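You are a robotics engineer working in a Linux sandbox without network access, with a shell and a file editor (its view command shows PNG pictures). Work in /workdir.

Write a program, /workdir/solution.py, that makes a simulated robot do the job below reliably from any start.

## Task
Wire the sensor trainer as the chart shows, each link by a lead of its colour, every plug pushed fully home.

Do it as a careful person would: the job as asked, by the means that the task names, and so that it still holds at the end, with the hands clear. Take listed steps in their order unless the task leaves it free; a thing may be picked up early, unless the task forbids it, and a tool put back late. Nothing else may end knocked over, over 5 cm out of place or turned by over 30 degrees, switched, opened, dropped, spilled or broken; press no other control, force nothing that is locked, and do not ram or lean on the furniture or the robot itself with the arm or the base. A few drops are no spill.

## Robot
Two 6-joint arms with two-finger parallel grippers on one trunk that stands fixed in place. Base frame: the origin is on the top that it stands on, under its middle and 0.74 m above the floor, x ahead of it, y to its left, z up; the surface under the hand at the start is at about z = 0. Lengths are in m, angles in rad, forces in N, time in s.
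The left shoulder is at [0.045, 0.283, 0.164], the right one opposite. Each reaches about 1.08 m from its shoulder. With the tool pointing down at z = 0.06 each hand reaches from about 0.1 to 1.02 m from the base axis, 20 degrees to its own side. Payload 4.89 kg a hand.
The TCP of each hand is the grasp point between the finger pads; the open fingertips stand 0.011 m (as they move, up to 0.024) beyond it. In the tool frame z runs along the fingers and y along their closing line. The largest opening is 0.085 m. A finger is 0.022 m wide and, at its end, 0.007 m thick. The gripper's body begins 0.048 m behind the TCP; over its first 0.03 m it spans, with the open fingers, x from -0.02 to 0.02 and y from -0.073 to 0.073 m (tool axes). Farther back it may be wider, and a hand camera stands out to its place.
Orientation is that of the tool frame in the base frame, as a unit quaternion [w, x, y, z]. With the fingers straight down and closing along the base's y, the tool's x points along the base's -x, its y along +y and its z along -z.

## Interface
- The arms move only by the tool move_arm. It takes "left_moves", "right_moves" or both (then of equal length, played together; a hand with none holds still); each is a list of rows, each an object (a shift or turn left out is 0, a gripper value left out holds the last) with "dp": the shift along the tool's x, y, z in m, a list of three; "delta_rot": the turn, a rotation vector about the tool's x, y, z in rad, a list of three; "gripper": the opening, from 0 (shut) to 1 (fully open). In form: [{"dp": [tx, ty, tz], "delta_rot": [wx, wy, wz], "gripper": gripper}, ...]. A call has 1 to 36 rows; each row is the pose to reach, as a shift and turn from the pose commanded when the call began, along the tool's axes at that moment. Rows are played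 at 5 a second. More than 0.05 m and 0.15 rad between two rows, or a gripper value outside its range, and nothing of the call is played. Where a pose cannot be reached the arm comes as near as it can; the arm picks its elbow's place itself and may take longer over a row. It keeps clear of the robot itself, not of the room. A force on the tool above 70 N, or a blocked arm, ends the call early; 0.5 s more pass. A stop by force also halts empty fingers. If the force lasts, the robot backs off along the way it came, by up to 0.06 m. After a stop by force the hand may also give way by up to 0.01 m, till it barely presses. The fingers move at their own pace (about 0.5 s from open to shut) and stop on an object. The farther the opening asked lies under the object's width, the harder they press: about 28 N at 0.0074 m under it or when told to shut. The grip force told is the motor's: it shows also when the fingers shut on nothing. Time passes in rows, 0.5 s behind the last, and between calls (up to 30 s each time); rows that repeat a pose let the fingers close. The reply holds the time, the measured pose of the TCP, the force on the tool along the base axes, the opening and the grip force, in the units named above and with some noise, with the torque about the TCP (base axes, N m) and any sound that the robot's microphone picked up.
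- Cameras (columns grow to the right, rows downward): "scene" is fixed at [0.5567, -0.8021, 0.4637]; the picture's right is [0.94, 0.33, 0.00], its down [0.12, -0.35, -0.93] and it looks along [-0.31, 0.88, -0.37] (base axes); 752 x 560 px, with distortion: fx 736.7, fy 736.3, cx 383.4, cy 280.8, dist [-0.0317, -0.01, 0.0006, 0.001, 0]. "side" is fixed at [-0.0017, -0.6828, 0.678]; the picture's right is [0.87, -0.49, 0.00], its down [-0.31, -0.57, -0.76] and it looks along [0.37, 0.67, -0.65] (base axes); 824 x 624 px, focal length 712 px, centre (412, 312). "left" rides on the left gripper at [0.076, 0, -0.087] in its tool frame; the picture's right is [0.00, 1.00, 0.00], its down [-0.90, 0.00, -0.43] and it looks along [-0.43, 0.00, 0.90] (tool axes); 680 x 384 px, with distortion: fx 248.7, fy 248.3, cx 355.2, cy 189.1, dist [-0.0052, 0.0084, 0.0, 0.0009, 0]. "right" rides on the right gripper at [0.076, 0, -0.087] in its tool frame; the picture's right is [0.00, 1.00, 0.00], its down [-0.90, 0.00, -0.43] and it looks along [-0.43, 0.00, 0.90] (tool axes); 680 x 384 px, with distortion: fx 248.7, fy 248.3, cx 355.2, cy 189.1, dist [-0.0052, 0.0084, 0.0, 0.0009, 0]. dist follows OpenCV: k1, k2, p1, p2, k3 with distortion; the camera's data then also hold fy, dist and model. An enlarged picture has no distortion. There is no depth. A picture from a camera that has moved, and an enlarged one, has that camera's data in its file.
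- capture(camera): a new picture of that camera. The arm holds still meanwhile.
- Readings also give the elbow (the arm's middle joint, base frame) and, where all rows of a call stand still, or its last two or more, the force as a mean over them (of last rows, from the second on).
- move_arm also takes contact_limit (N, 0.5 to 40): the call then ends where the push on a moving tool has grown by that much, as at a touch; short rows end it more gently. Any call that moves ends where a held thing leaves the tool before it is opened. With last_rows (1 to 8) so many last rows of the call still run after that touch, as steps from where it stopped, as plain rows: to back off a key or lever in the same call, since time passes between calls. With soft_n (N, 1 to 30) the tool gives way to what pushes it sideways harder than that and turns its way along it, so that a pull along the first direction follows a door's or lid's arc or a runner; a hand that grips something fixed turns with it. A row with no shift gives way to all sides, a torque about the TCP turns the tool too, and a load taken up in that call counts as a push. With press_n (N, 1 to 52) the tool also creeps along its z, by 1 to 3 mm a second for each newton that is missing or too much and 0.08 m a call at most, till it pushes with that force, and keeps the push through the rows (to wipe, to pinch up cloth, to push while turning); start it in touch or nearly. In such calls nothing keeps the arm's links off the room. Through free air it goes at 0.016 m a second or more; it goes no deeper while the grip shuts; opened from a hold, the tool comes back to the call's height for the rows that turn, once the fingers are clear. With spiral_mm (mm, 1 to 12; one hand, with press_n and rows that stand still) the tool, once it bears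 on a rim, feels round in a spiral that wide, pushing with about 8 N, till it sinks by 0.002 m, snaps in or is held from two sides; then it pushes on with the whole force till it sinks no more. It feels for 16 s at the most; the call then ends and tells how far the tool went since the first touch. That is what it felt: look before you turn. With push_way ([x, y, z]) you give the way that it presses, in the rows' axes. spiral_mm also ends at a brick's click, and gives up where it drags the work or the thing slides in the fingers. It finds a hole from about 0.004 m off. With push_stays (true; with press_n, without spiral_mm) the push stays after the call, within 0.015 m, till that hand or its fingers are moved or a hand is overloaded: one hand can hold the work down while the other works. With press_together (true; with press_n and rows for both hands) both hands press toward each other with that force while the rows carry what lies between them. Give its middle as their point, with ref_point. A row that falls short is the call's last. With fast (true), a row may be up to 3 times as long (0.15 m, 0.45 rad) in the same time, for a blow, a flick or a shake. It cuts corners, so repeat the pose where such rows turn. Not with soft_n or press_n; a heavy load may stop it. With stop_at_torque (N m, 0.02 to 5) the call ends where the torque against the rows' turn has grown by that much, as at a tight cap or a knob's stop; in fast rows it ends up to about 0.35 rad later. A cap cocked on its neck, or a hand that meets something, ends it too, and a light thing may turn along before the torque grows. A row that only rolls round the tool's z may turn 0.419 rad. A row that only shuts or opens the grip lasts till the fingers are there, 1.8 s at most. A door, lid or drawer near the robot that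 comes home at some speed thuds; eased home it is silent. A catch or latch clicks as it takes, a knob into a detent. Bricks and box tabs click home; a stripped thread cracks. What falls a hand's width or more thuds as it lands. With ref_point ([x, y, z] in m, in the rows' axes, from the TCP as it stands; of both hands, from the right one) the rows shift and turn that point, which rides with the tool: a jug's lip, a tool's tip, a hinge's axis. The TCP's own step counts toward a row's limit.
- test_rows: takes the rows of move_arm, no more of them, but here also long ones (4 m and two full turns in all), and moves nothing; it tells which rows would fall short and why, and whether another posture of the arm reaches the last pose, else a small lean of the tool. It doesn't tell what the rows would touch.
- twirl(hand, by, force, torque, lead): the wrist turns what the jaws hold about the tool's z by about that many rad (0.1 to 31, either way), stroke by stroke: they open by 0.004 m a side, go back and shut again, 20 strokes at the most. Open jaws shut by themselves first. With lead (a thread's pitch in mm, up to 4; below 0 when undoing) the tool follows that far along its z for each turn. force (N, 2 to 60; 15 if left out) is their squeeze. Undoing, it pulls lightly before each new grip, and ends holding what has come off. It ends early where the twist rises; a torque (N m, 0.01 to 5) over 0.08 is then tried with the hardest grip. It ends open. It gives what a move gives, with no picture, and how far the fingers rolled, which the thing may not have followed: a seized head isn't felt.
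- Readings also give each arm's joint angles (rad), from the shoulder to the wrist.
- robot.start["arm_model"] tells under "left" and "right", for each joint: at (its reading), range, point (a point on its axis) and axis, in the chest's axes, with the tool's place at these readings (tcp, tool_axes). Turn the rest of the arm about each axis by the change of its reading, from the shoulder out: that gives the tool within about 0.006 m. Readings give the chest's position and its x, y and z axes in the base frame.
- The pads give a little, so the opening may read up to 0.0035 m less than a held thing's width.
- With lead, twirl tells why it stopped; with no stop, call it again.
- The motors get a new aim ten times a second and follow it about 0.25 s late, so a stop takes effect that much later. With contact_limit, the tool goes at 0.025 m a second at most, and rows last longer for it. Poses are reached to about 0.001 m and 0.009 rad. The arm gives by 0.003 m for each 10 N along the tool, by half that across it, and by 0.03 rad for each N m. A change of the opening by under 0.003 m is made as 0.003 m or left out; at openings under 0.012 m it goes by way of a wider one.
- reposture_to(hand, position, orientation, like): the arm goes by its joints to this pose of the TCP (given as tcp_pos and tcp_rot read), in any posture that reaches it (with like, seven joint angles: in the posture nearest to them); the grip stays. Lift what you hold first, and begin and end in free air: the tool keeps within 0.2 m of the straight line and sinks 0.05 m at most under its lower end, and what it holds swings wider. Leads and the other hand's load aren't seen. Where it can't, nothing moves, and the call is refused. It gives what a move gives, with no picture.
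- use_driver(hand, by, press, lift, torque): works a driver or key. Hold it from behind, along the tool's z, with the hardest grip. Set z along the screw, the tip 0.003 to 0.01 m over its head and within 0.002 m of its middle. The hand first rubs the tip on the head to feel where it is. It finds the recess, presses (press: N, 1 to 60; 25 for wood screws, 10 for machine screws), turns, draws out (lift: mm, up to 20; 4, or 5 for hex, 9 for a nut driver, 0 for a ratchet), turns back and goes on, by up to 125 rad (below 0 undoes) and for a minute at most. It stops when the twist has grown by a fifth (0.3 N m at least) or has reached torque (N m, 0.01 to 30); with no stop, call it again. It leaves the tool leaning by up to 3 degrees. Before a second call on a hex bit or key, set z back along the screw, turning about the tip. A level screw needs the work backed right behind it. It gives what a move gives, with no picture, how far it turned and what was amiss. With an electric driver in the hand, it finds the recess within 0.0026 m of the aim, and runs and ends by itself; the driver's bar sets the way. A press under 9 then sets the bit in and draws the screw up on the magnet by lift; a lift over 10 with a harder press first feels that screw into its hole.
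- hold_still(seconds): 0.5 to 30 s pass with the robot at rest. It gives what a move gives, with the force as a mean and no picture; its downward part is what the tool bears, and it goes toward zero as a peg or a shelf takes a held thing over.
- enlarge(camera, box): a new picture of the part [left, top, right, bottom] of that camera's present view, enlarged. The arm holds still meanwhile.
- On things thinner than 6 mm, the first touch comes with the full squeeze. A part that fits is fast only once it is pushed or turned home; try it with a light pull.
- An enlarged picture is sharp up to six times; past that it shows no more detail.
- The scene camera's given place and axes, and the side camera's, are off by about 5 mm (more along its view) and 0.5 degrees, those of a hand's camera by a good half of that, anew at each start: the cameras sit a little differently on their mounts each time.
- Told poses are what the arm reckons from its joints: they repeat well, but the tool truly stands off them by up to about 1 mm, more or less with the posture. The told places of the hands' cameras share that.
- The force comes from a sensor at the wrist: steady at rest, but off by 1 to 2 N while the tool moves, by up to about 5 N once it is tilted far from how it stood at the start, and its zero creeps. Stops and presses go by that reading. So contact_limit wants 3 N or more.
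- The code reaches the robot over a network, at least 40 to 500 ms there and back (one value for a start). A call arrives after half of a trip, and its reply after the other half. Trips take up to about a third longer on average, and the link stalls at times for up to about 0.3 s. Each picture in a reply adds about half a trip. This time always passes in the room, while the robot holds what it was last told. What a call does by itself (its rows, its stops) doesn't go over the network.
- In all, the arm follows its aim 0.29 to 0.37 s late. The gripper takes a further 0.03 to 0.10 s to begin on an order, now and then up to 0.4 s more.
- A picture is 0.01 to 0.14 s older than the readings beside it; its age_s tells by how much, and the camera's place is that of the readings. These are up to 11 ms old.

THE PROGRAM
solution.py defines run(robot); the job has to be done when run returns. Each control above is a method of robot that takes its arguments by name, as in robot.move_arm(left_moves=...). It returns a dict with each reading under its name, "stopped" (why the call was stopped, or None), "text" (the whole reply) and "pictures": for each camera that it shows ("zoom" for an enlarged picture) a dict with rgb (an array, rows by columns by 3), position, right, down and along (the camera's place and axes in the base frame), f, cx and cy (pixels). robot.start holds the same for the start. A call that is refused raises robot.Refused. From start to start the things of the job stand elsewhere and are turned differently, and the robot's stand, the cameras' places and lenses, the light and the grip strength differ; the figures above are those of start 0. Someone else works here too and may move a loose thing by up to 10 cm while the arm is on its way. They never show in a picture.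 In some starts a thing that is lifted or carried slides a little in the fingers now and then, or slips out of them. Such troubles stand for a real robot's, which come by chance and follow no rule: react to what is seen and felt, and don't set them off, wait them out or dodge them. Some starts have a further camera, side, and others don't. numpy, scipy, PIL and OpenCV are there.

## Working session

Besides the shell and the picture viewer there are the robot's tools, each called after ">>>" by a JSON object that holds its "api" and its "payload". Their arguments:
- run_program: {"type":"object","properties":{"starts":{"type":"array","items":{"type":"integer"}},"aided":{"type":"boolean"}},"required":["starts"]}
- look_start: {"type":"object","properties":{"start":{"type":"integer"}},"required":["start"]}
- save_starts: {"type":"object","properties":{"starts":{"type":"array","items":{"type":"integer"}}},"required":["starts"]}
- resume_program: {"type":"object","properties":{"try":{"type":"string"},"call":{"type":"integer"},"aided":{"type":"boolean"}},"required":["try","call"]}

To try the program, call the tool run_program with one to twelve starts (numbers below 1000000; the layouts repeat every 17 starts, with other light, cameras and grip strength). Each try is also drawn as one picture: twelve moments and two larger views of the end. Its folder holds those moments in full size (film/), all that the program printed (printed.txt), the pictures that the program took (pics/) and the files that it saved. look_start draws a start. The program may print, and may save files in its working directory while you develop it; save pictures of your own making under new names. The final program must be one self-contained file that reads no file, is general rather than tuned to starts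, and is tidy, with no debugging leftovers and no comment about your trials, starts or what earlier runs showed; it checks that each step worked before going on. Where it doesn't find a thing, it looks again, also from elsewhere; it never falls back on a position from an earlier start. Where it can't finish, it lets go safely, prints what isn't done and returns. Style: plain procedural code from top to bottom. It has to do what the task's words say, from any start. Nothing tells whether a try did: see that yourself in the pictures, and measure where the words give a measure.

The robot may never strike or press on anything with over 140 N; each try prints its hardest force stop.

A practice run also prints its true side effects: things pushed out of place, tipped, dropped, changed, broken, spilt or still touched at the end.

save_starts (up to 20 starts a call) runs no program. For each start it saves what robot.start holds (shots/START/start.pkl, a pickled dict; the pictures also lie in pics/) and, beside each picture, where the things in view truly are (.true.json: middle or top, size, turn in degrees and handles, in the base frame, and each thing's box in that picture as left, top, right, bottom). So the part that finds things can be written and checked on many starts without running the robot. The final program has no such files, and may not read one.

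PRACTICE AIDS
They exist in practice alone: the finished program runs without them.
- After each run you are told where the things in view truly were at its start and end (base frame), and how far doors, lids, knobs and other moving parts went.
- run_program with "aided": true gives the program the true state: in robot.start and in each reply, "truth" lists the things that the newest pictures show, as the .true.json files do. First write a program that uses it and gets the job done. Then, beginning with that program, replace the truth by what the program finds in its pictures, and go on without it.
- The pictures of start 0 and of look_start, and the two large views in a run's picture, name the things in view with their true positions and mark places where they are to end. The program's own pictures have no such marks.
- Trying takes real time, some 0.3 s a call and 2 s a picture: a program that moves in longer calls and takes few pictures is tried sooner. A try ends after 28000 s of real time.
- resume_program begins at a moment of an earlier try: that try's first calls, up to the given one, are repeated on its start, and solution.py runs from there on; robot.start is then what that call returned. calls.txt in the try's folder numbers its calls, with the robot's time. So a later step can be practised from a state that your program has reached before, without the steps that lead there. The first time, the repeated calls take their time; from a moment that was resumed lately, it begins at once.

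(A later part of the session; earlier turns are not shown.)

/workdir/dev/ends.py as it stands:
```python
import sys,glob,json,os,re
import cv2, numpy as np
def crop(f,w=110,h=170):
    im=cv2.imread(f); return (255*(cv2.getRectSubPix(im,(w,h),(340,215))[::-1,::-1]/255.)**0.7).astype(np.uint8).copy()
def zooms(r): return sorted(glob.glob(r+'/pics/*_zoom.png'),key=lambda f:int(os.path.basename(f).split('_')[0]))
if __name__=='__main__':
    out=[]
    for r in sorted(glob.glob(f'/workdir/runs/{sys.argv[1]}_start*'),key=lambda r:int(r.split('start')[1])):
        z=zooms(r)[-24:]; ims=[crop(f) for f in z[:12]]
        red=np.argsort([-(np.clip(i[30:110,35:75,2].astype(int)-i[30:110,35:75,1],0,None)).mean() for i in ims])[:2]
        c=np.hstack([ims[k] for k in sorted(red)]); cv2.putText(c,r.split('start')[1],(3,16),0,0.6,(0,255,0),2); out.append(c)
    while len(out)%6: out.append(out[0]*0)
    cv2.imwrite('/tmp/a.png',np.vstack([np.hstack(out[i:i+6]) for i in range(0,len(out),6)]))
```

>>> {"api": "run_program", "payload": {"starts": [6001,6002,6003,6005,6007,6008,6009,6010,6012,6014,6016,6017]}}

```text
start 6001: the program ran to its end; ended at 1455 s after 545 calls; force stops 0; side effects: none; picture: runs/037_start6001/film.png
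truly, at the start (base frame, m): yellow lead middle [0.374, 0.217, 0.004]; yellow plug middle [0.307, 0.248, 0.008], turned -78.0 degrees; yellow plug middle [0.318, 0.197, 0.008], turned -78.0 degrees; yellow lead middle [0.343, 0.099, 0.003]; yellow plug middle [0.264, 0.13, 0.008], turned -102.0 degrees; yellow plug middle [0.253, 0.079, 0.008], turned -102.0 degrees; yellow lead middle [0.332, 0.0, 0.003]; yellow plug middle [0.236, 0.03, 0.008], turned -80.0 degrees; yellow plug middle [0.245, -0.021, 0.008], turned -81.0 degrees; blue lead middle [0.29, -0.139, 0.006]; blue plug middle [0.208, -0.085, 0.007], turned -109.0 degrees; blue plug middle [0.191, -0.134, 0.008], turned -104.0 degrees; blue lead middle [0.269, -0.2, 0.004]; blue plug middle [0.17, -0.206, 0.007], turned -72.0 degrees; blue plug middle [0.188, -0.254, 0.008], turned -73.0 degrees; red lead middle [0.203, -0.194, 0.003]
truly, at the end (base frame, m): yellow lead middle [0.407, 0.076, 0.064]; yellow plug middle [0.428, -0.01, 0.054], turned -96.0 degrees; yellow plug middle [0.428, 0.173, 0.054], turned -88.0 degrees; yellow lead middle [0.458, 0.015, 0.119]; yellow plug middle [0.428, 0.115, 0.054], turned -85.0 degrees; yellow plug middle [0.428, -0.1, 0.054], turned -67.0 degrees; yellow lead middle [0.473, -0.016, 0.121]; yellow plug middle [0.428, 0.057, 0.054], turned -89.0 degrees; yellow plug middle [0.428, -0.055, 0.054], turned -111.0 degrees; blue lead middle [0.495, -0.1, 0.124]; blue plug middle [0.484, -0.01, 0.054], turned -104.0 degrees; blue plug middle [0.428, -0.167, 0.054], turned -94.0 degrees; blue lead middle [0.471, -0.16, 0.079]; blue plug middle [0.428, -0.225, 0.054], turned -100.0 degrees; blue plug middle [0.484, -0.055, 0.054], turned 91.0 degrees; red lead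 middle [0.498, -0.209, 0.116]
SUPPLY to 24 V by a red lead: done
BUZZER to OUT 2 by a blue lead: done
LAMP to OUT 1 by a blue lead: done
METAL to IN 1 by a yellow lead: done
LIMIT to IN 2 by a yellow lead: done
LIGHT to IN 3 by a yellow lead: done

start 6002: the program ran to its end; ended at 1917 s after 756 calls; force stops 0; side effects: none; picture: runs/037_start6002/film.png
truly, at the start (base frame, m): yellow lead middle [0.307, 0.356, 0.003]; yellow plug middle [0.209, 0.353, 0.008], turned -73.0 degrees; yellow plug middle [0.224, 0.304, 0.008], turned -73.0 degrees; yellow lead middle [0.167, 0.052, 0.003]; yellow plug middle [0.084, 0.105, 0.008], turned -107.0 degrees; yellow plug middle [0.069, 0.055, 0.008], turned -107.0 degrees; yellow lead middle [0.244, 0.071, 0.004]; yellow plug middle [0.155, 0.114, 0.008], turned -100.0 degrees; yellow plug middle [0.146, 0.063, 0.007], turned -100.0 degrees; blue lead middle [0.341, -0.048, 0.032]; blue plug middle [0.279, 0.009, 0.008], turned -115.0 degrees; blue plug middle [0.257, -0.038, 0.008], turned -115.0 degrees; blue lead middle [0.255, -0.089, 0.003]; blue plug middle [0.159, -0.057, 0.008], turned -87.0 degrees; blue plug middle [0.162, -0.109, 0.008], turned -87.0 degrees; red lead middle [0.328, -0.216, 0.003]
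truly, at the end (base frame, m): yellow lead middle [0.406, 0.192, 0.074]; yellow plug middle [0.378, 0.09, 0.054], turned 117.0 degrees; yellow plug middle [0.378, 0.273, 0.054], turned 58.0 degrees; yellow lead middle [0.383, 0.106, 0.089]; yellow plug middle [0.378, 0.215, 0.054], turned -72.0 degrees; yellow plug middle [0.378, 0.0, 0.054], turned -42.0 degrees; yellow lead middle [0.399, 0.085, 0.134]; yellow plug middle [0.378, 0.045, 0.054], turned 142.0 degrees; yellow plug middle [0.378, 0.157, 0.054], turned -94.0 degrees; blue lead middle [0.394, -0.074, 0.092]; blue plug middle [0.434, 0.045, 0.054], turned -65.0 degrees; blue plug middle [0.378, -0.124, 0.054], turned -154.0 degrees; blue lead middle [0.415, 0.022, 0.139]; blue plug middle [0.378, -0.067, 0.054], turned -92.0 degrees; blue plug middle [0.434, 0.09, 0.054], turned 87.0 degrees; red lead middle [0.413, -0.071, 0.11]
BUZZER to OUT 2: the plug has to be gripped anew.
METAL to IN 1: there is no room for the fingers at the yellow plug.
METAL to IN 1: there is no room for the fingers at the yellow plug.
METAL to IN 1: the left hand gets at neither the yellow plug nor its cable.
METAL to IN 1: there is no room for the fingers at the yellow plug.
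SUPPLY to 24 V by a red lead: done
BUZZER to OUT 2 by a blue lead: done
LAMP to OUT 1 by a blue lead: done
METAL to IN 1 by a yellow lead: done
LIMIT to IN 2 by a yellow lead: done
LIGHT to IN 3 by a yellow lead: done

start 6003: the program ran to its end; ended at 2062 s after 827 calls; force stops 0; side effects: none; picture: runs/037_start6003/film.png
truly, at the start (base frame, m): yellow lead middle [0.377, 0.37, 0.003]; yellow plug middle [0.279, 0.375, 0.008], turned -77.0 degrees; yellow plug middle [0.291, 0.324, 0.008], turned -77.0 degrees; yellow lead middle [0.233, 0.103, 0.003]; yellow plug middle [0.157, 0.119, 0.008], turned -116.0 degrees; yellow plug middle [0.134, 0.073, 0.008], turned -116.0 degrees; yellow lead middle [0.351, 0.057, 0.003]; yellow plug middle [0.265, 0.077, 0.008], turned -65.0 degrees; yellow plug middle [0.286, 0.03, 0.008], turned -65.0 degrees; blue lead middle [0.336, -0.067, 0.003]; blue plug middle [0.256, -0.044, 0.008], turned -106.0 degrees; blue plug middle [0.242, -0.093, 0.008], turned -106.0 degrees; blue lead middle [0.377, -0.144, 0.031]; blue plug middle [0.29, -0.158, 0.008], turned -70.0 degrees; blue plug middle [0.307, -0.206, 0.008], turned -70.0 degrees; red lead middle [0.312, -0.237, 0.003]
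truly, at the end (base frame, m): yellow lead middle [0.447, 0.125, 0.132]; yellow plug middle [0.429, 0.04, 0.054], turned 155.0 degrees; yellow plug middle [0.428, 0.223, 0.054], turned -86.0 degrees; yellow lead middle [0.442, 0.073, 0.127]; yellow plug middle [0.429, 0.165, 0.054], turned -85.0 degrees; yellow plug middle [0.429, -0.05, 0.054], turned -48.0 degrees; yellow lead middle [0.407, 0.045, 0.056]; yellow plug middle [0.428, -0.005, 0.054], turned -75.0 degrees; yellow plug middle [0.428, 0.107, 0.054], turned -109.0 degrees; blue lead middle [0.482, -0.03, 0.13]; blue plug middle [0.484, 0.04, 0.054], turned -69.0 degrees; blue plug middle [0.429, -0.117, 0.054], turned -90.0 degrees; blue lead middle [0.454, -0.08, 0.072]; blue plug middle [0.429, -0.175, 0.054], turned -52.0 degrees; blue plug middle [0.485, -0.005, 0.054], turned -23.0 degrees; red lead middle [0.501, -0.151, 0.111]
BUZZER to OUT 2: there is no room for the fingers at the blue plug.
BUZZER to OUT 2: there is no room for the fingers at the blue plug.
BUZZER to OUT 2: the plug is not between the fingers.
LIMIT to IN 2: the plug is not between the fingers.
LIMIT to IN 2: there is no room for the fingers at the yellow plug.
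LIMIT to IN 2: the plug has to be gripped anew.
LIMIT to IN 2: the plug has to be gripped anew.
LIGHT to IN 3: the plug has to be gripped anew.
SUPPLY to 24 V by a red lead: done
BUZZER to OUT 2 by a blue lead: done
LAMP to OUT 1 by a blue lead: done
METAL to IN 1 by a yellow lead: done
LIMIT to IN 2 by a yellow lead: done
LIGHT to IN 3 by a yellow lead: done

start 6005: the program ran to its end; ended at 1442 s after 546 calls; force stops 0; side effects: none; picture: runs/037_start6005/film.png
truly, at the start (base frame, m): yellow lead middle [0.247, 0.275, 0.003]; yellow plug middle [0.163, 0.324, 0.008], turned -105.0 degrees; yellow plug middle [0.15, 0.275, 0.008], turned -105.0 degrees; yellow lead middle [0.238, 0.15, 0.003]; yellow plug middle [0.14, 0.149, 0.008], turned -74.0 degrees; yellow plug middle [0.155, 0.099, 0.008], turned -74.0 degrees; yellow lead middle [0.368, 0.095, 0.006]; yellow plug middle [0.315, 0.121, 0.008], turned -96.0 degrees; yellow plug middle [0.309, 0.069, 0.008], turned -96.0 degrees; blue lead middle [0.261, -0.041, 0.003]; blue plug middle [0.19, -0.002, 0.008], turned -128.0 degrees; blue plug middle [0.158, -0.043, 0.008], turned -128.0 degrees; blue lead middle [0.362, -0.111, 0.003]; blue plug middle [0.307, -0.074, 0.008], turned -107.0 degrees; blue plug middle [0.292, -0.123, 0.008], turned -107.0 degrees; red lead middle [0.404, -0.277, 0.003]
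truly, at the end (base frame, m): yellow lead middle [0.441, 0.105, 0.1]; yellow plug middle [0.428, 0.0, 0.054], turned 133.0 degrees; yellow plug middle [0.428, 0.215, 0.054], turned -84.0 degrees; yellow lead middle [0.463, 0.089, 0.092]; yellow plug middle [0.428, 0.045, 0.054], turned 75.0 degrees; yellow plug middle [0.428, 0.157, 0.054], turned -94.0 degrees; yellow lead middle [0.432, 0.211, 0.085]; yellow plug middle [0.428, 0.273, 0.054], turned -66.0 degrees; yellow plug middle [0.428, 0.09, 0.054], turned -102.0 degrees; blue lead middle [0.478, 0.015, 0.083]; blue plug middle [0.428, -0.067, 0.054], turned -87.0 degrees; blue plug middle [0.484, 0.09, 0.054], turned 16.0 degrees; blue lead middle [0.482, -0.038, 0.119]; blue plug middle [0.484, 0.045, 0.054], turned -97.0 degrees; blue plug middle [0.428, -0.125, 0.054], turned -89.0 degrees; red lead middle [0.481, -0.084, 0.123]
SUPPLY to 24 V by a red lead: done
BUZZER to OUT 2 by a blue lead: done
LAMP to OUT 1 by a blue lead: done
METAL to IN 1 by a yellow lead: done
LIMIT to IN 2 by a yellow lead: done
LIGHT to IN 3 by a yellow lead: done

start 6007: the program ran to its end; ended at 1345 s after 543 calls; force stops 0; side effects: none; picture: runs/037_start6007/film.png
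truly, at the start (base frame, m): yellow lead middle [0.32, 0.282, 0.003]; yellow plug middle [0.222, 0.279, 0.008], turned -73.0 degrees; yellow plug middle [0.237, 0.23, 0.008], turned -73.0 degrees; yellow lead middle [0.39, 0.163, 0.042]; yellow plug middle [0.327, 0.166, 0.007], turned -89.0 degrees; yellow plug middle [0.322, 0.103, 0.007], turned -84.0 degrees; yellow lead middle [0.309, 0.075, 0.003]; yellow plug middle [0.211, 0.069, 0.008], turned -71.0 degrees; yellow plug middle [0.228, 0.02, 0.008], turned -71.0 degrees; blue lead middle [0.371, -0.058, 0.003]; blue plug middle [0.317, -0.057, 0.008], turned -60.0 degrees; blue plug middle [0.343, -0.101, 0.008], turned -60.0 degrees; blue lead middle [0.241, -0.122, 0.003]; blue plug middle [0.148, -0.091, 0.008], turned -93.0 degrees; blue plug middle [0.145, -0.143, 0.008], turned -93.0 degrees; red lead middle [0.308, -0.272, 0.003]
truly, at the end (base frame, m): yellow lead middle [0.431, 0.058, 0.098]; yellow plug middle [0.428, -0.05, 0.054], turned -178.0 degrees; yellow plug middle [0.428, 0.165, 0.054], turned -96.0 degrees; yellow lead middle [0.446, 0.142, 0.132]; yellow plug middle [0.428, 0.223, 0.054], turned -85.0 degrees; yellow plug middle [0.428, 0.04, 0.054], turned -80.0 degrees; yellow lead middle [0.442, 0.04, 0.14]; yellow plug middle [0.428, -0.005, 0.054], turned 154.0 degrees; yellow plug middle [0.428, 0.107, 0.054], turned -96.0 degrees; blue lead middle [0.467, -0.057, 0.089]; blue plug middle [0.428, -0.175, 0.054], turned -86.0 degrees; blue plug middle [0.484, -0.005, 0.054], turned 95.0 degrees; blue lead middle [0.474, -0.026, 0.078]; blue plug middle [0.428, -0.117, 0.054], turned -90.0 degrees; blue plug middle [0.484, 0.04, 0.054], turned 87.0 degrees; red lead middle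 [0.466, -0.129, 0.065]
SUPPLY to 24 V by a red lead: done
BUZZER to OUT 2 by a blue lead: done
LAMP to OUT 1 by a blue lead: done
METAL to IN 1 by a yellow lead: done
LIMIT to IN 2 by a yellow lead: done
LIGHT to IN 3 by a yellow lead: done

start 6008: the program ran to its end; ended at 1327 s after 549 calls; force stops 0; side effects: none; picture: runs/037_start6008/film.png
truly, at the start (base frame, m): yellow lead middle [0.336, 0.345, 0.003]; yellow plug middle [0.244, 0.313, 0.008], turned -55.0 degrees; yellow plug middle [0.273, 0.27, 0.008], turned -55.0 degrees; yellow lead middle [0.336, 0.159, 0.003]; yellow plug middle [0.259, 0.204, 0.008], turned -113.0 degrees; yellow plug middle [0.239, 0.157, 0.008], turned -113.0 degrees; yellow lead middle [0.366, 0.056, 0.004]; yellow plug middle [0.297, 0.076, 0.008], turned -68.0 degrees; yellow plug middle [0.316, 0.028, 0.008], turned -68.0 degrees; blue lead middle [0.331, -0.018, 0.007]; blue plug middle [0.233, -0.037, 0.008], turned -60.0 degrees; blue plug middle [0.259, -0.081, 0.008], turned -60.0 degrees; blue lead middle [0.268, -0.098, 0.003]; blue plug middle [0.169, -0.098, 0.008], turned -75.0 degrees; blue plug middle [0.183, -0.148, 0.008], turned -75.0 degrees; red lead middle [0.385, -0.268, 0.003]
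truly, at the end (base frame, m): yellow lead middle [0.453, 0.134, 0.104]; yellow plug middle [0.428, 0.04, 0.054], turned -129.0 degrees; yellow plug middle [0.428, 0.223, 0.054], turned -82.0 degrees; yellow lead middle [0.456, 0.071, 0.119]; yellow plug middle [0.427, 0.165, 0.054], turned -86.0 degrees; yellow plug middle [0.428, -0.05, 0.054], turned -36.0 degrees; yellow lead middle [0.443, 0.022, 0.11]; yellow plug middle [0.427, 0.107, 0.054], turned -84.0 degrees; yellow plug middle [0.428, -0.005, 0.054], turned -118.0 degrees; blue lead middle [0.482, -0.053, 0.097]; blue plug middle [0.484, 0.04, 0.054], turned -80.0 degrees; blue plug middle [0.428, -0.117, 0.054], turned -81.0 degrees; blue lead middle [0.499, -0.109, 0.113]; blue plug middle [0.484, -0.005, 0.054], turned -103.0 degrees; blue plug middle [0.428, -0.175, 0.054], turned -95.0 degrees; red lead middle [0.475, -0.127, 0.107]
SUPPLY to 24 V by a red lead: done
BUZZER to OUT 2 by a blue lead: done
LAMP to OUT 1 by a blue lead: done
METAL to IN 1 by a yellow lead: done
LIMIT to IN 2 by a yellow lead: done
LIGHT to IN 3 by a yellow lead: done

start 6009: the program ran to its end; ended at 1621 s after 686 calls; force stops 0; side effects: none; picture: runs/037_start6009/film.png
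truly, at the start (base frame, m): yellow lead middle [0.306, 0.467, 0.003]; yellow plug middle [0.217, 0.427, 0.008], turned -50.0 degrees; yellow plug middle [0.25, 0.387, 0.008], turned -51.0 degrees; yellow lead middle [0.25, 0.161, 0.003]; yellow plug middle [0.167, 0.214, 0.008], turned -107.0 degrees; yellow plug middle [0.152, 0.165, 0.008], turned -107.0 degrees; yellow lead middle [0.34, 0.188, 0.008]; yellow plug middle [0.241, 0.189, 0.008], turned -69.0 degrees; yellow plug middle [0.261, 0.142, 0.008], turned -68.0 degrees; blue lead middle [0.354, 0.042, 0.003]; blue plug middle [0.277, 0.066, 0.008], turned -89.0 degrees; blue plug middle [0.278, 0.014, 0.008], turned -89.0 degrees; blue lead middle [0.279, -0.047, 0.003]; blue plug middle [0.181, -0.042, 0.008], turned -77.0 degrees; blue plug middle [0.193, -0.093, 0.008], turned -77.0 degrees; red lead middle [0.391, -0.167, 0.003]
truly, at the end (base frame, m): yellow lead middle [0.46, 0.239, 0.102]; yellow plug middle [0.428, 0.14, 0.054], turned 99.0 degrees; yellow plug middle [0.428, 0.323, 0.054], turned 26.0 degrees; yellow lead middle [0.467, 0.163, 0.115]; yellow plug middle [0.429, 0.265, 0.054], turned -69.0 degrees; yellow plug middle [0.428, 0.05, 0.054], turned -93.0 degrees; yellow lead middle [0.446, 0.169, 0.076]; yellow plug middle [0.428, 0.095, 0.054], turned 117.0 degrees; yellow plug middle [0.429, 0.207, 0.054], turned -78.0 degrees; blue lead middle [0.44, 0.014, 0.064]; blue plug middle [0.428, -0.075, 0.054], turned -93.0 degrees; blue plug middle [0.484, 0.095, 0.054], turned -80.0 degrees; blue lead middle [0.481, 0.054, 0.097]; blue plug middle [0.484, 0.14, 0.054], turned -109.0 degrees; blue plug middle [0.428, -0.017, 0.054], turned -93.0 degrees; red lead middle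 [0.472, -0.033, 0.105]
METAL to IN 1: there is no room for the fingers at the yellow plug.
METAL to IN 1: there is no room for the fingers at the yellow plug.
SUPPLY to 24 V by a red lead: done
BUZZER to OUT 2 by a blue lead: done
LAMP to OUT 1 by a blue lead: done
METAL to IN 1 by a yellow lead: done
LIMIT to IN 2 by a yellow lead: done
LIGHT to IN 3 by a yellow lead: done

start 6010: the program ran to its end; ended at 1442 s after 552 calls; force stops 0; side effects: none; picture: runs/037_start6010/film.png
truly, at the start (base frame, m): yellow lead middle [0.322, 0.255, 0.003]; yellow plug middle [0.246, 0.317, 0.008], turned -114.0 degrees; yellow plug middle [0.225, 0.269, 0.008], turned -114.0 degrees; yellow lead middle [0.384, 0.184, 0.037]; yellow plug middle [0.31, 0.234, 0.008], turned -103.0 degrees; yellow plug middle [0.299, 0.184, 0.008], turned -103.0 degrees; yellow lead middle [0.325, 0.118, 0.003]; yellow plug middle [0.227, 0.121, 0.008], turned -76.0 degrees; yellow plug middle [0.239, 0.071, 0.008], turned -76.0 degrees; blue lead middle [0.333, -0.009, 0.008]; blue plug middle [0.235, 0.005, 0.008], turned -81.0 degrees; blue plug middle [0.243, -0.047, 0.008], turned -81.0 degrees; blue lead middle [0.266, -0.062, 0.003]; blue plug middle [0.167, -0.068, 0.008], turned -71.0 degrees; blue plug middle [0.184, -0.117, 0.008], turned -71.0 degrees; red lead middle [0.381, -0.31, 0.003]
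truly, at the end (base frame, m): yellow lead middle [0.435, 0.117, 0.091]; yellow plug middle [0.427, 0.215, 0.054], turned -81.0 degrees; yellow plug middle [0.428, 0.0, 0.054], turned -66.0 degrees; yellow lead middle [0.471, 0.185, 0.121]; yellow plug middle [0.428, 0.273, 0.054], turned -59.0 degrees; yellow plug middle [0.428, 0.09, 0.054], turned -64.0 degrees; yellow lead middle [0.468, 0.09, 0.123]; yellow plug middle [0.428, 0.045, 0.054], turned 112.0 degrees; yellow plug middle [0.428, 0.157, 0.054], turned -90.0 degrees; blue lead middle [0.471, -0.049, 0.073]; blue plug middle [0.428, -0.125, 0.054], turned -93.0 degrees; blue plug middle [0.484, 0.045, 0.054], turned 79.0 degrees; blue lead middle [0.487, 0.009, 0.096]; blue plug middle [0.484, 0.09, 0.054], turned -107.0 degrees; blue plug middle [0.428, -0.067, 0.054], turned -94.0 degrees; red lead middle [0.463, -0.083, 0.136]
SUPPLY to 24 V by a red lead: done
BUZZER to OUT 2 by a blue lead: done
LAMP to OUT 1 by a blue lead: done
METAL to IN 1 by a yellow lead: done
LIMIT to IN 2 by a yellow lead: done
LIGHT to IN 3 by a yellow lead: done

start 6012: the program ran to its end; ended at 1470 s after 593 calls; force stops 0; side effects: none; picture: runs/037_start6012/film.png
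truly, at the start (base frame, m): yellow lead middle [0.413, 0.304, 0.003]; yellow plug middle [0.32, 0.335, 0.008], turned -92.0 degrees; yellow plug middle [0.318, 0.283, 0.008], turned -93.0 degrees; yellow lead middle [0.313, 0.129, 0.004]; yellow plug middle [0.215, 0.158, 0.008], turned -95.0 degrees; yellow plug middle [0.222, 0.108, 0.008], turned -91.0 degrees; yellow lead middle [0.287, 0.058, 0.003]; yellow plug middle [0.19, 0.051, 0.008], turned -69.0 degrees; yellow plug middle [0.206, 0.001, 0.008], turned -72.0 degrees; blue lead middle [0.343, -0.111, 0.004]; blue plug middle [0.255, -0.089, 0.008], turned -88.0 degrees; blue plug middle [0.257, -0.14, 0.008], turned -88.0 degrees; blue lead middle [0.259, -0.083, 0.003]; blue plug middle [0.161, -0.091, 0.008], turned -70.0 degrees; blue plug middle [0.179, -0.139, 0.008], turned -70.0 degrees; red lead middle [0.439, -0.395, 0.003]
truly, at the end (base frame, m): yellow lead middle [0.433, 0.072, 0.131]; yellow plug middle [0.428, -0.01, 0.054], turned 160.0 degrees; yellow plug middle [0.428, 0.173, 0.054], turned -93.0 degrees; yellow lead middle [0.452, -0.013, 0.132]; yellow plug middle [0.428, -0.055, 0.054], turned 158.0 degrees; yellow plug middle [0.428, 0.057, 0.054], turned -94.0 degrees; yellow lead middle [0.433, 0.021, 0.089]; yellow plug middle [0.428, 0.115, 0.054], turned -97.0 degrees; yellow plug middle [0.429, -0.1, 0.054], turned -62.0 degrees; blue lead middle [0.498, -0.152, 0.114]; blue plug middle [0.484, -0.055, 0.054], turned -101.0 degrees; blue plug middle [0.428, -0.225, 0.054], turned -97.0 degrees; blue lead middle [0.479, -0.087, 0.102]; blue plug middle [0.484, -0.01, 0.054], turned -105.0 degrees; blue plug middle [0.428, -0.167, 0.054], turned -89.0 degrees; red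 lead middle [0.463, -0.18, 0.063]
BUZZER to OUT 2: the plug is not between the fingers.
SUPPLY to 24 V by a red lead: done
BUZZER to OUT 2 by a blue lead: done
LAMP to OUT 1 by a blue lead: done
METAL to IN 1 by a yellow lead: done
LIMIT to IN 2 by a yellow lead: done
LIGHT to IN 3 by a yellow lead: done

start 6014: the program ran to its end; ended at 2198 s after 965 calls; force stops 0; side effects: none; picture: runs/037_start6014/film.png
truly, at the start (base frame, m): yellow lead middle [0.314, 0.272, 0.003]; yellow plug middle [0.221, 0.3, 0.008], turned -91.0 degrees; yellow plug middle [0.219, 0.248, 0.008], turned -91.0 degrees; yellow lead middle [0.309, 0.136, 0.003]; yellow plug middle [0.239, 0.197, 0.008], turned -125.0 degrees; yellow plug middle [0.209, 0.155, 0.008], turned -125.0 degrees; yellow lead middle [0.345, 0.083, 0.005]; yellow plug middle [0.272, 0.151, 0.008], turned -94.0 degrees; yellow plug middle [0.269, 0.1, 0.008], turned -94.0 degrees; blue lead middle [0.353, -0.083, 0.003]; blue plug middle [0.287, -0.108, 0.008], turned -87.0 degrees; blue plug middle [0.291, -0.16, 0.008], turned -86.0 degrees; blue lead middle [0.211, -0.113, 0.003]; blue plug middle [0.147, -0.038, 0.008], turned -124.0 degrees; blue plug middle [0.118, -0.081, 0.008], turned -124.0 degrees; red lead middle [0.203, -0.222, 0.003]
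truly, at the end (base frame, m): yellow lead middle [0.432, 0.038, 0.098]; yellow plug middle [0.428, 0.165, 0.054], turned -102.0 degrees; yellow plug middle [0.428, -0.05, 0.054], turned -136.0 degrees; yellow lead middle [0.473, 0.141, 0.117]; yellow plug middle [0.428, 0.223, 0.054], turned -87.0 degrees; yellow plug middle [0.428, 0.04, 0.054], turned -61.0 degrees; yellow lead middle [0.459, 0.019, 0.125]; yellow plug middle [0.428, 0.107, 0.054], turned -97.0 degrees; yellow plug middle [0.428, -0.005, 0.054], turned -99.0 degrees; blue lead middle [0.478, -0.082, 0.079]; blue plug middle [0.484, -0.005, 0.054], turned -93.0 degrees; blue plug middle [0.428, -0.175, 0.054], turned -90.0 degrees; blue lead middle [0.477, -0.052, 0.08]; blue plug middle [0.428, -0.117, 0.054], turned -87.0 degrees; blue plug middle [0.484, 0.04, 0.054], turned 98.0 degrees; red lead middle [0.468, -0.134, 0.131]
BUZZER to OUT 2: the plug has to be gripped anew.
LIGHT to IN 3: there is no room for the fingers at the yellow plug.
LIGHT to IN 3: there is no room for the fingers at the yellow plug.
LIGHT to IN 3: the plug is not between the fingers.
LIGHT to IN 3: the plug has to be gripped anew.
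LIGHT to IN 3: the plug has to be gripped anew.
LIGHT to IN 3: the plug is not between the fingers.
LIGHT to IN 3: the plug is not between the fingers.
LIGHT to IN 3: the plug is not between the fingers.
LIGHT to IN 3: the plug has to be gripped anew.
SUPPLY to 24 V by a red lead: done
BUZZER to OUT 2 by a blue lead: done
LAMP to OUT 1 by a blue lead: done
METAL to IN 1 by a yellow lead: done
LIMIT to IN 2 by a yellow lead: done
LIGHT to IN 3 by a yellow lead: done

start 6016: the program ran to its end; ended at 1431 s after 581 calls; force stops 0; side effects: none; picture: runs/037_start6016/film.png
truly, at the start (base frame, m): yellow lead middle [0.323, 0.316, 0.003]; yellow plug middle [0.265, 0.364, 0.008], turned -109.0 degrees; yellow plug middle [0.249, 0.315, 0.008], turned -109.0 degrees; yellow lead middle [0.179, 0.146, 0.003]; yellow plug middle [0.088, 0.147, 0.008], turned -87.0 degrees; yellow plug middle [0.09, 0.096, 0.008], turned -87.0 degrees; yellow lead middle [0.327, 0.107, 0.032]; yellow plug middle [0.244, 0.129, 0.008], turned -81.0 degrees; yellow plug middle [0.248, 0.092, 0.007], turned -88.0 degrees; blue lead middle [0.339, 0.003, 0.04]; blue plug middle [0.258, 0.019, 0.008], turned -69.0 degrees; blue plug middle [0.277, -0.029, 0.008], turned -69.0 degrees; blue lead middle [0.228, 0.024, 0.003]; blue plug middle [0.13, 0.017, 0.008], turned -71.0 degrees; blue plug middle [0.148, -0.032, 0.008], turned -70.0 degrees; red lead middle [0.351, -0.304, 0.003]
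truly, at the end (base frame, m): yellow lead middle [0.407, 0.186, 0.12]; yellow plug middle [0.378, 0.09, 0.054], turned -56.0 degrees; yellow lead middle [0.403, 0.114, 0.121]; yellow plug middle [0.378, 0.215, 0.054], turned -74.0 degrees; yellow plug middle [0.378, 0.0, 0.054], turned -77.0 degrees; yellow lead middle [0.403, 0.079, 0.133]; yellow plug middle [0.378, 0.157, 0.054], turned -68.0 degrees; yellow plug middle [0.378, 0.045, 0.054], turned -83.0 degrees; blue lead middle [0.425, -0.058, 0.129]; blue plug middle [0.434, 0.045, 0.054], turned -58.0 degrees; blue plug middle [0.378, -0.125, 0.054], turned -81.0 degrees; blue lead middle [0.428, 0.003, 0.101]; blue plug middle [0.434, 0.09, 0.054], turned -94.0 degrees; blue plug middle [0.378, -0.067, 0.054], turned -93.0 degrees; red lead middle [0.431, -0.086, 0.125]; red plug middle [0.378, -0.183, 0.054], turned -95.0 degrees
LIMIT to IN 2: the plug has to be gripped anew.
SUPPLY to 24 V by a red lead: done
BUZZER to OUT 2 by a blue lead: done
LAMP to OUT 1 by a blue lead: done
METAL to IN 1 by a yellow lead: done
LIMIT to IN 2 by a yellow lead: done
LIGHT to IN 3 by a yellow lead: done

start 6017: the program ran to its end; ended at 1245 s after 554 calls; force stops 0; side effects: none; picture: runs/037_start6017/film.png
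truly, at the start (base frame, m): yellow lead middle [0.438, 0.302, 0.003]; yellow plug middle [0.341, 0.309, 0.008], turned -79.0 degrees; yellow plug middle [0.351, 0.259, 0.008], turned -79.0 degrees; yellow lead middle [0.243, 0.134, 0.003]; yellow plug middle [0.147, 0.115, 0.008], turned -64.0 degrees; yellow plug middle [0.169, 0.069, 0.008], turned -64.0 degrees; yellow lead middle [0.368, 0.0, 0.004]; yellow plug middle [0.317, 0.027, 0.008], turned -91.0 degrees; yellow plug middle [0.317, -0.025, 0.008], turned -91.0 degrees; blue lead middle [0.313, -0.086, 0.003]; blue plug middle [0.211, -0.092, 0.008], turned -60.0 degrees; blue plug middle [0.237, -0.137, 0.008], turned -60.0 degrees; blue lead middle [0.247, -0.228, 0.003]; blue plug middle [0.166, -0.173, 0.008], turned -109.0 degrees; blue plug middle [0.149, -0.222, 0.008], turned -109.0 degrees; red lead middle [0.442, -0.399, 0.003]
truly, at the end (base frame, m): yellow lead middle [0.458, 0.076, 0.122]; yellow plug middle [0.425, -0.008, 0.054], turned 109.0 degrees; yellow plug middle [0.423, 0.174, 0.054], turned -88.0 degrees; yellow lead middle [0.455, 0.005, 0.117]; yellow plug middle [0.425, -0.099, 0.054], turned 147.0 degrees; yellow plug middle [0.424, 0.116, 0.054], turned -89.0 degrees; yellow lead middle [0.443, -0.002, 0.114]; yellow plug middle [0.424, 0.058, 0.054], turned -89.0 degrees; yellow plug middle [0.425, -0.053, 0.054], turned -100.0 degrees; blue lead middle [0.493, -0.16, 0.117]; blue plug middle [0.481, -0.054, 0.054], turned -106.0 degrees; blue plug middle [0.426, -0.223, 0.054], turned -98.0 degrees; blue lead middle [0.475, -0.101, 0.091]; blue plug middle [0.426, -0.166, 0.054], turned -85.0 degrees; blue plug middle [0.48, -0.008, 0.054], turned 98.0 degrees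; red lead middle [0.491, -0.196, 0.117]
SUPPLY to 24 V by a red lead: done
BUZZER to OUT 2 by a blue lead: done
LAMP to OUT 1 by a blue lead: done
METAL to IN 1 by a yellow lead: done
LIMIT to IN 2 by a yellow lead: done
LIGHT to IN 3 by a yellow lead: done
```

```bash
cd /workdir && cmp solution.py final_b.py && cmp solution.py runs/037_start6001/solution.py && echo "solution.py is the file that ran" && python3 dev/ends.py 037 && python3 - <<'P'
import sys; sys.path.insert(0,'dev')
from ends import *
a=cv2.imread('/tmp/a.png')
rows=[np.hstack([crop(f) for f in zooms(f'runs/037_start{s}')[-12:]]) for s in (6016,6014)]
cv2.imwrite('/tmp/a.png',np.vstack([a]+rows))
P
rm -rf __pycache__ dev/__pycache__
```

```text
solution.py is the file that ran
```

View /tmp/a.png

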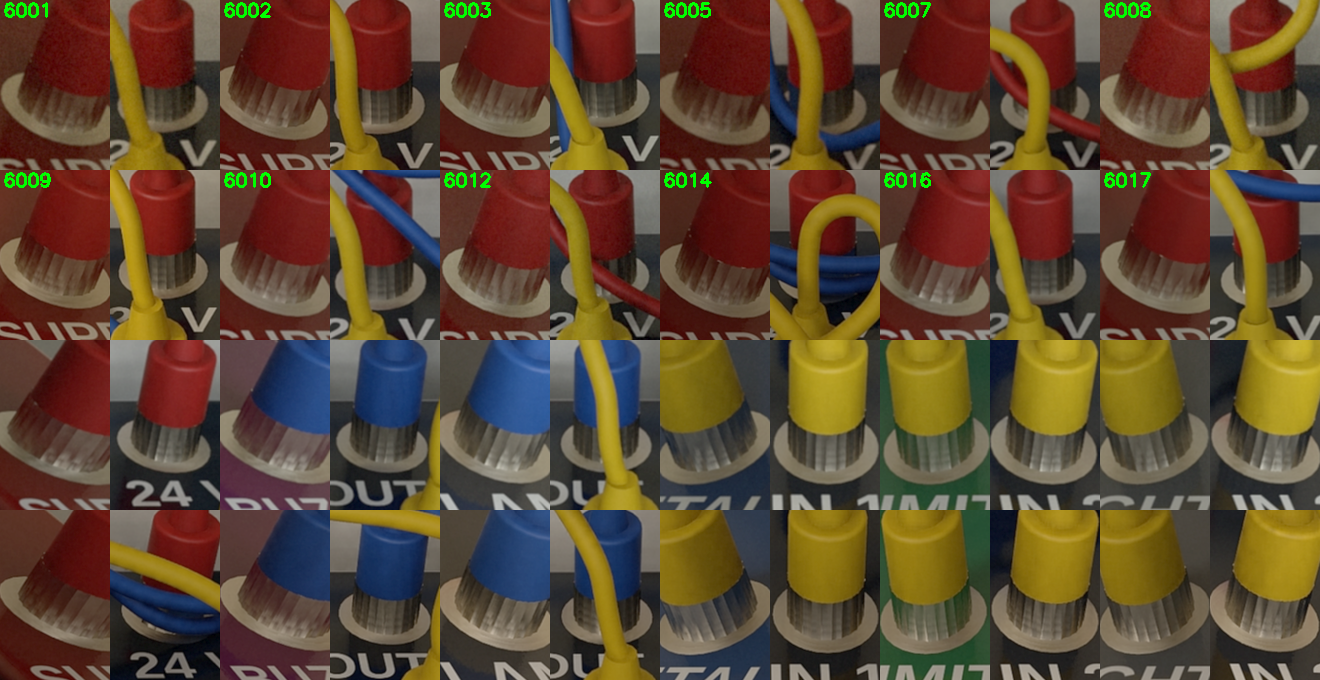

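View /workdir/runs/037_start6014/film.png

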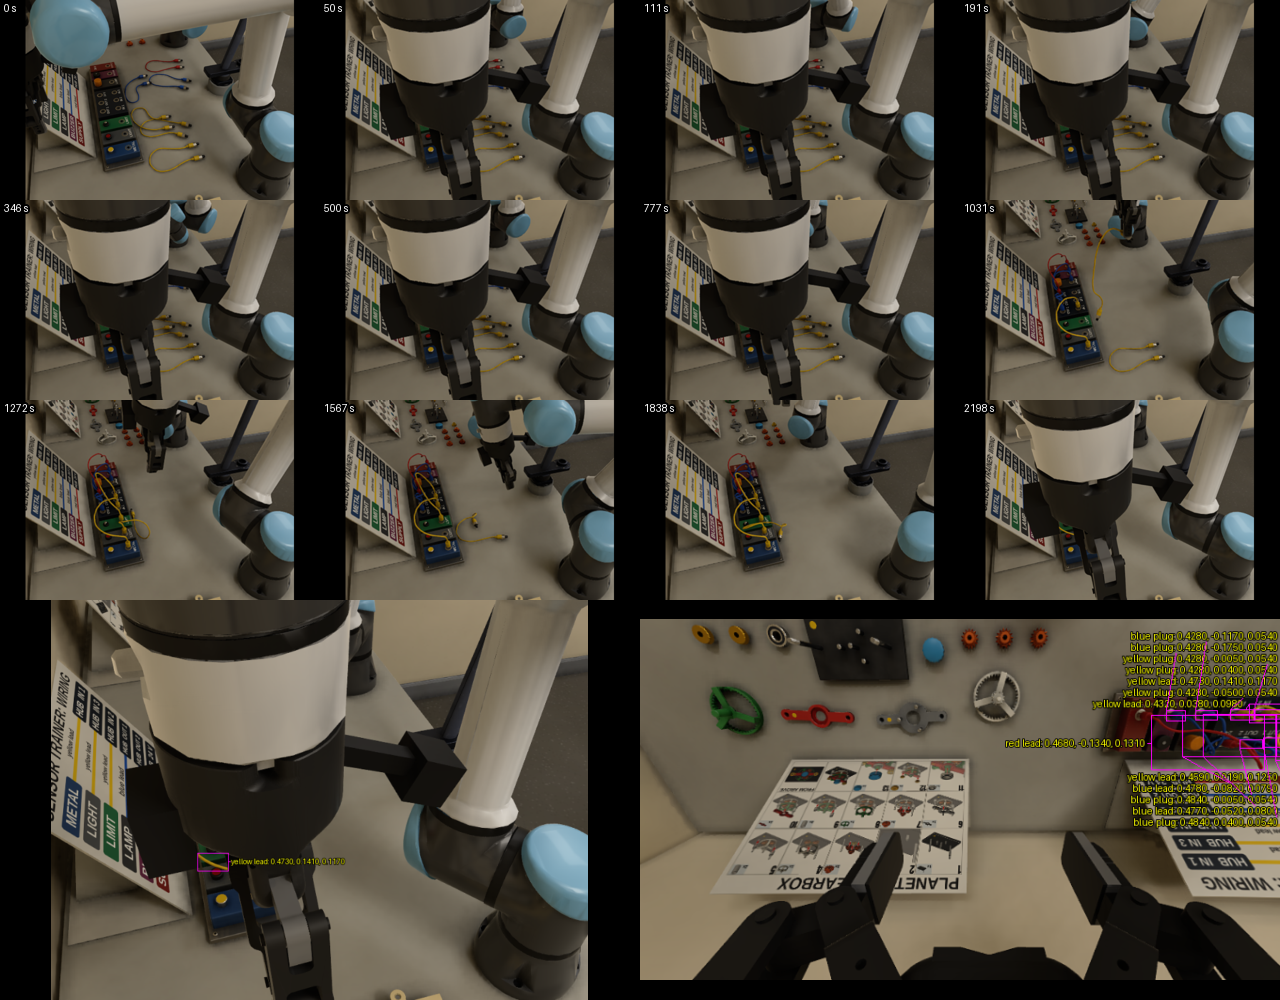

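```bash
cd /workdir && python3 -B - <<'P'
import sys; sys.path.insert(0,'dev')
from ends import *
out=[]
for s in (6009,6007,6014,6012,6016):
    c=cv2.resize(crop(zooms(f'runs/037_start{s}')[-23],110,220),None,fx=2,fy=2,interpolation=cv2.INTER_CUBIC); cv2.putText(c,str(s),(3,430),0,0.6,(0,255,0),2); out.append(c)
m=np.hstack(out); m[76,::6]=(0,255,0); cv2.imwrite('/tmp/a.png',m)
P
```

```text
(no output)
```

View /tmp/a.png

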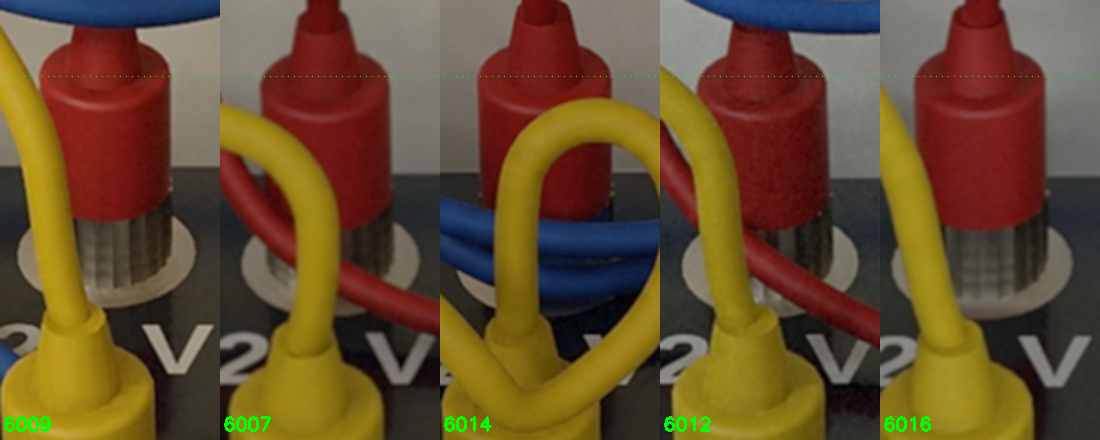

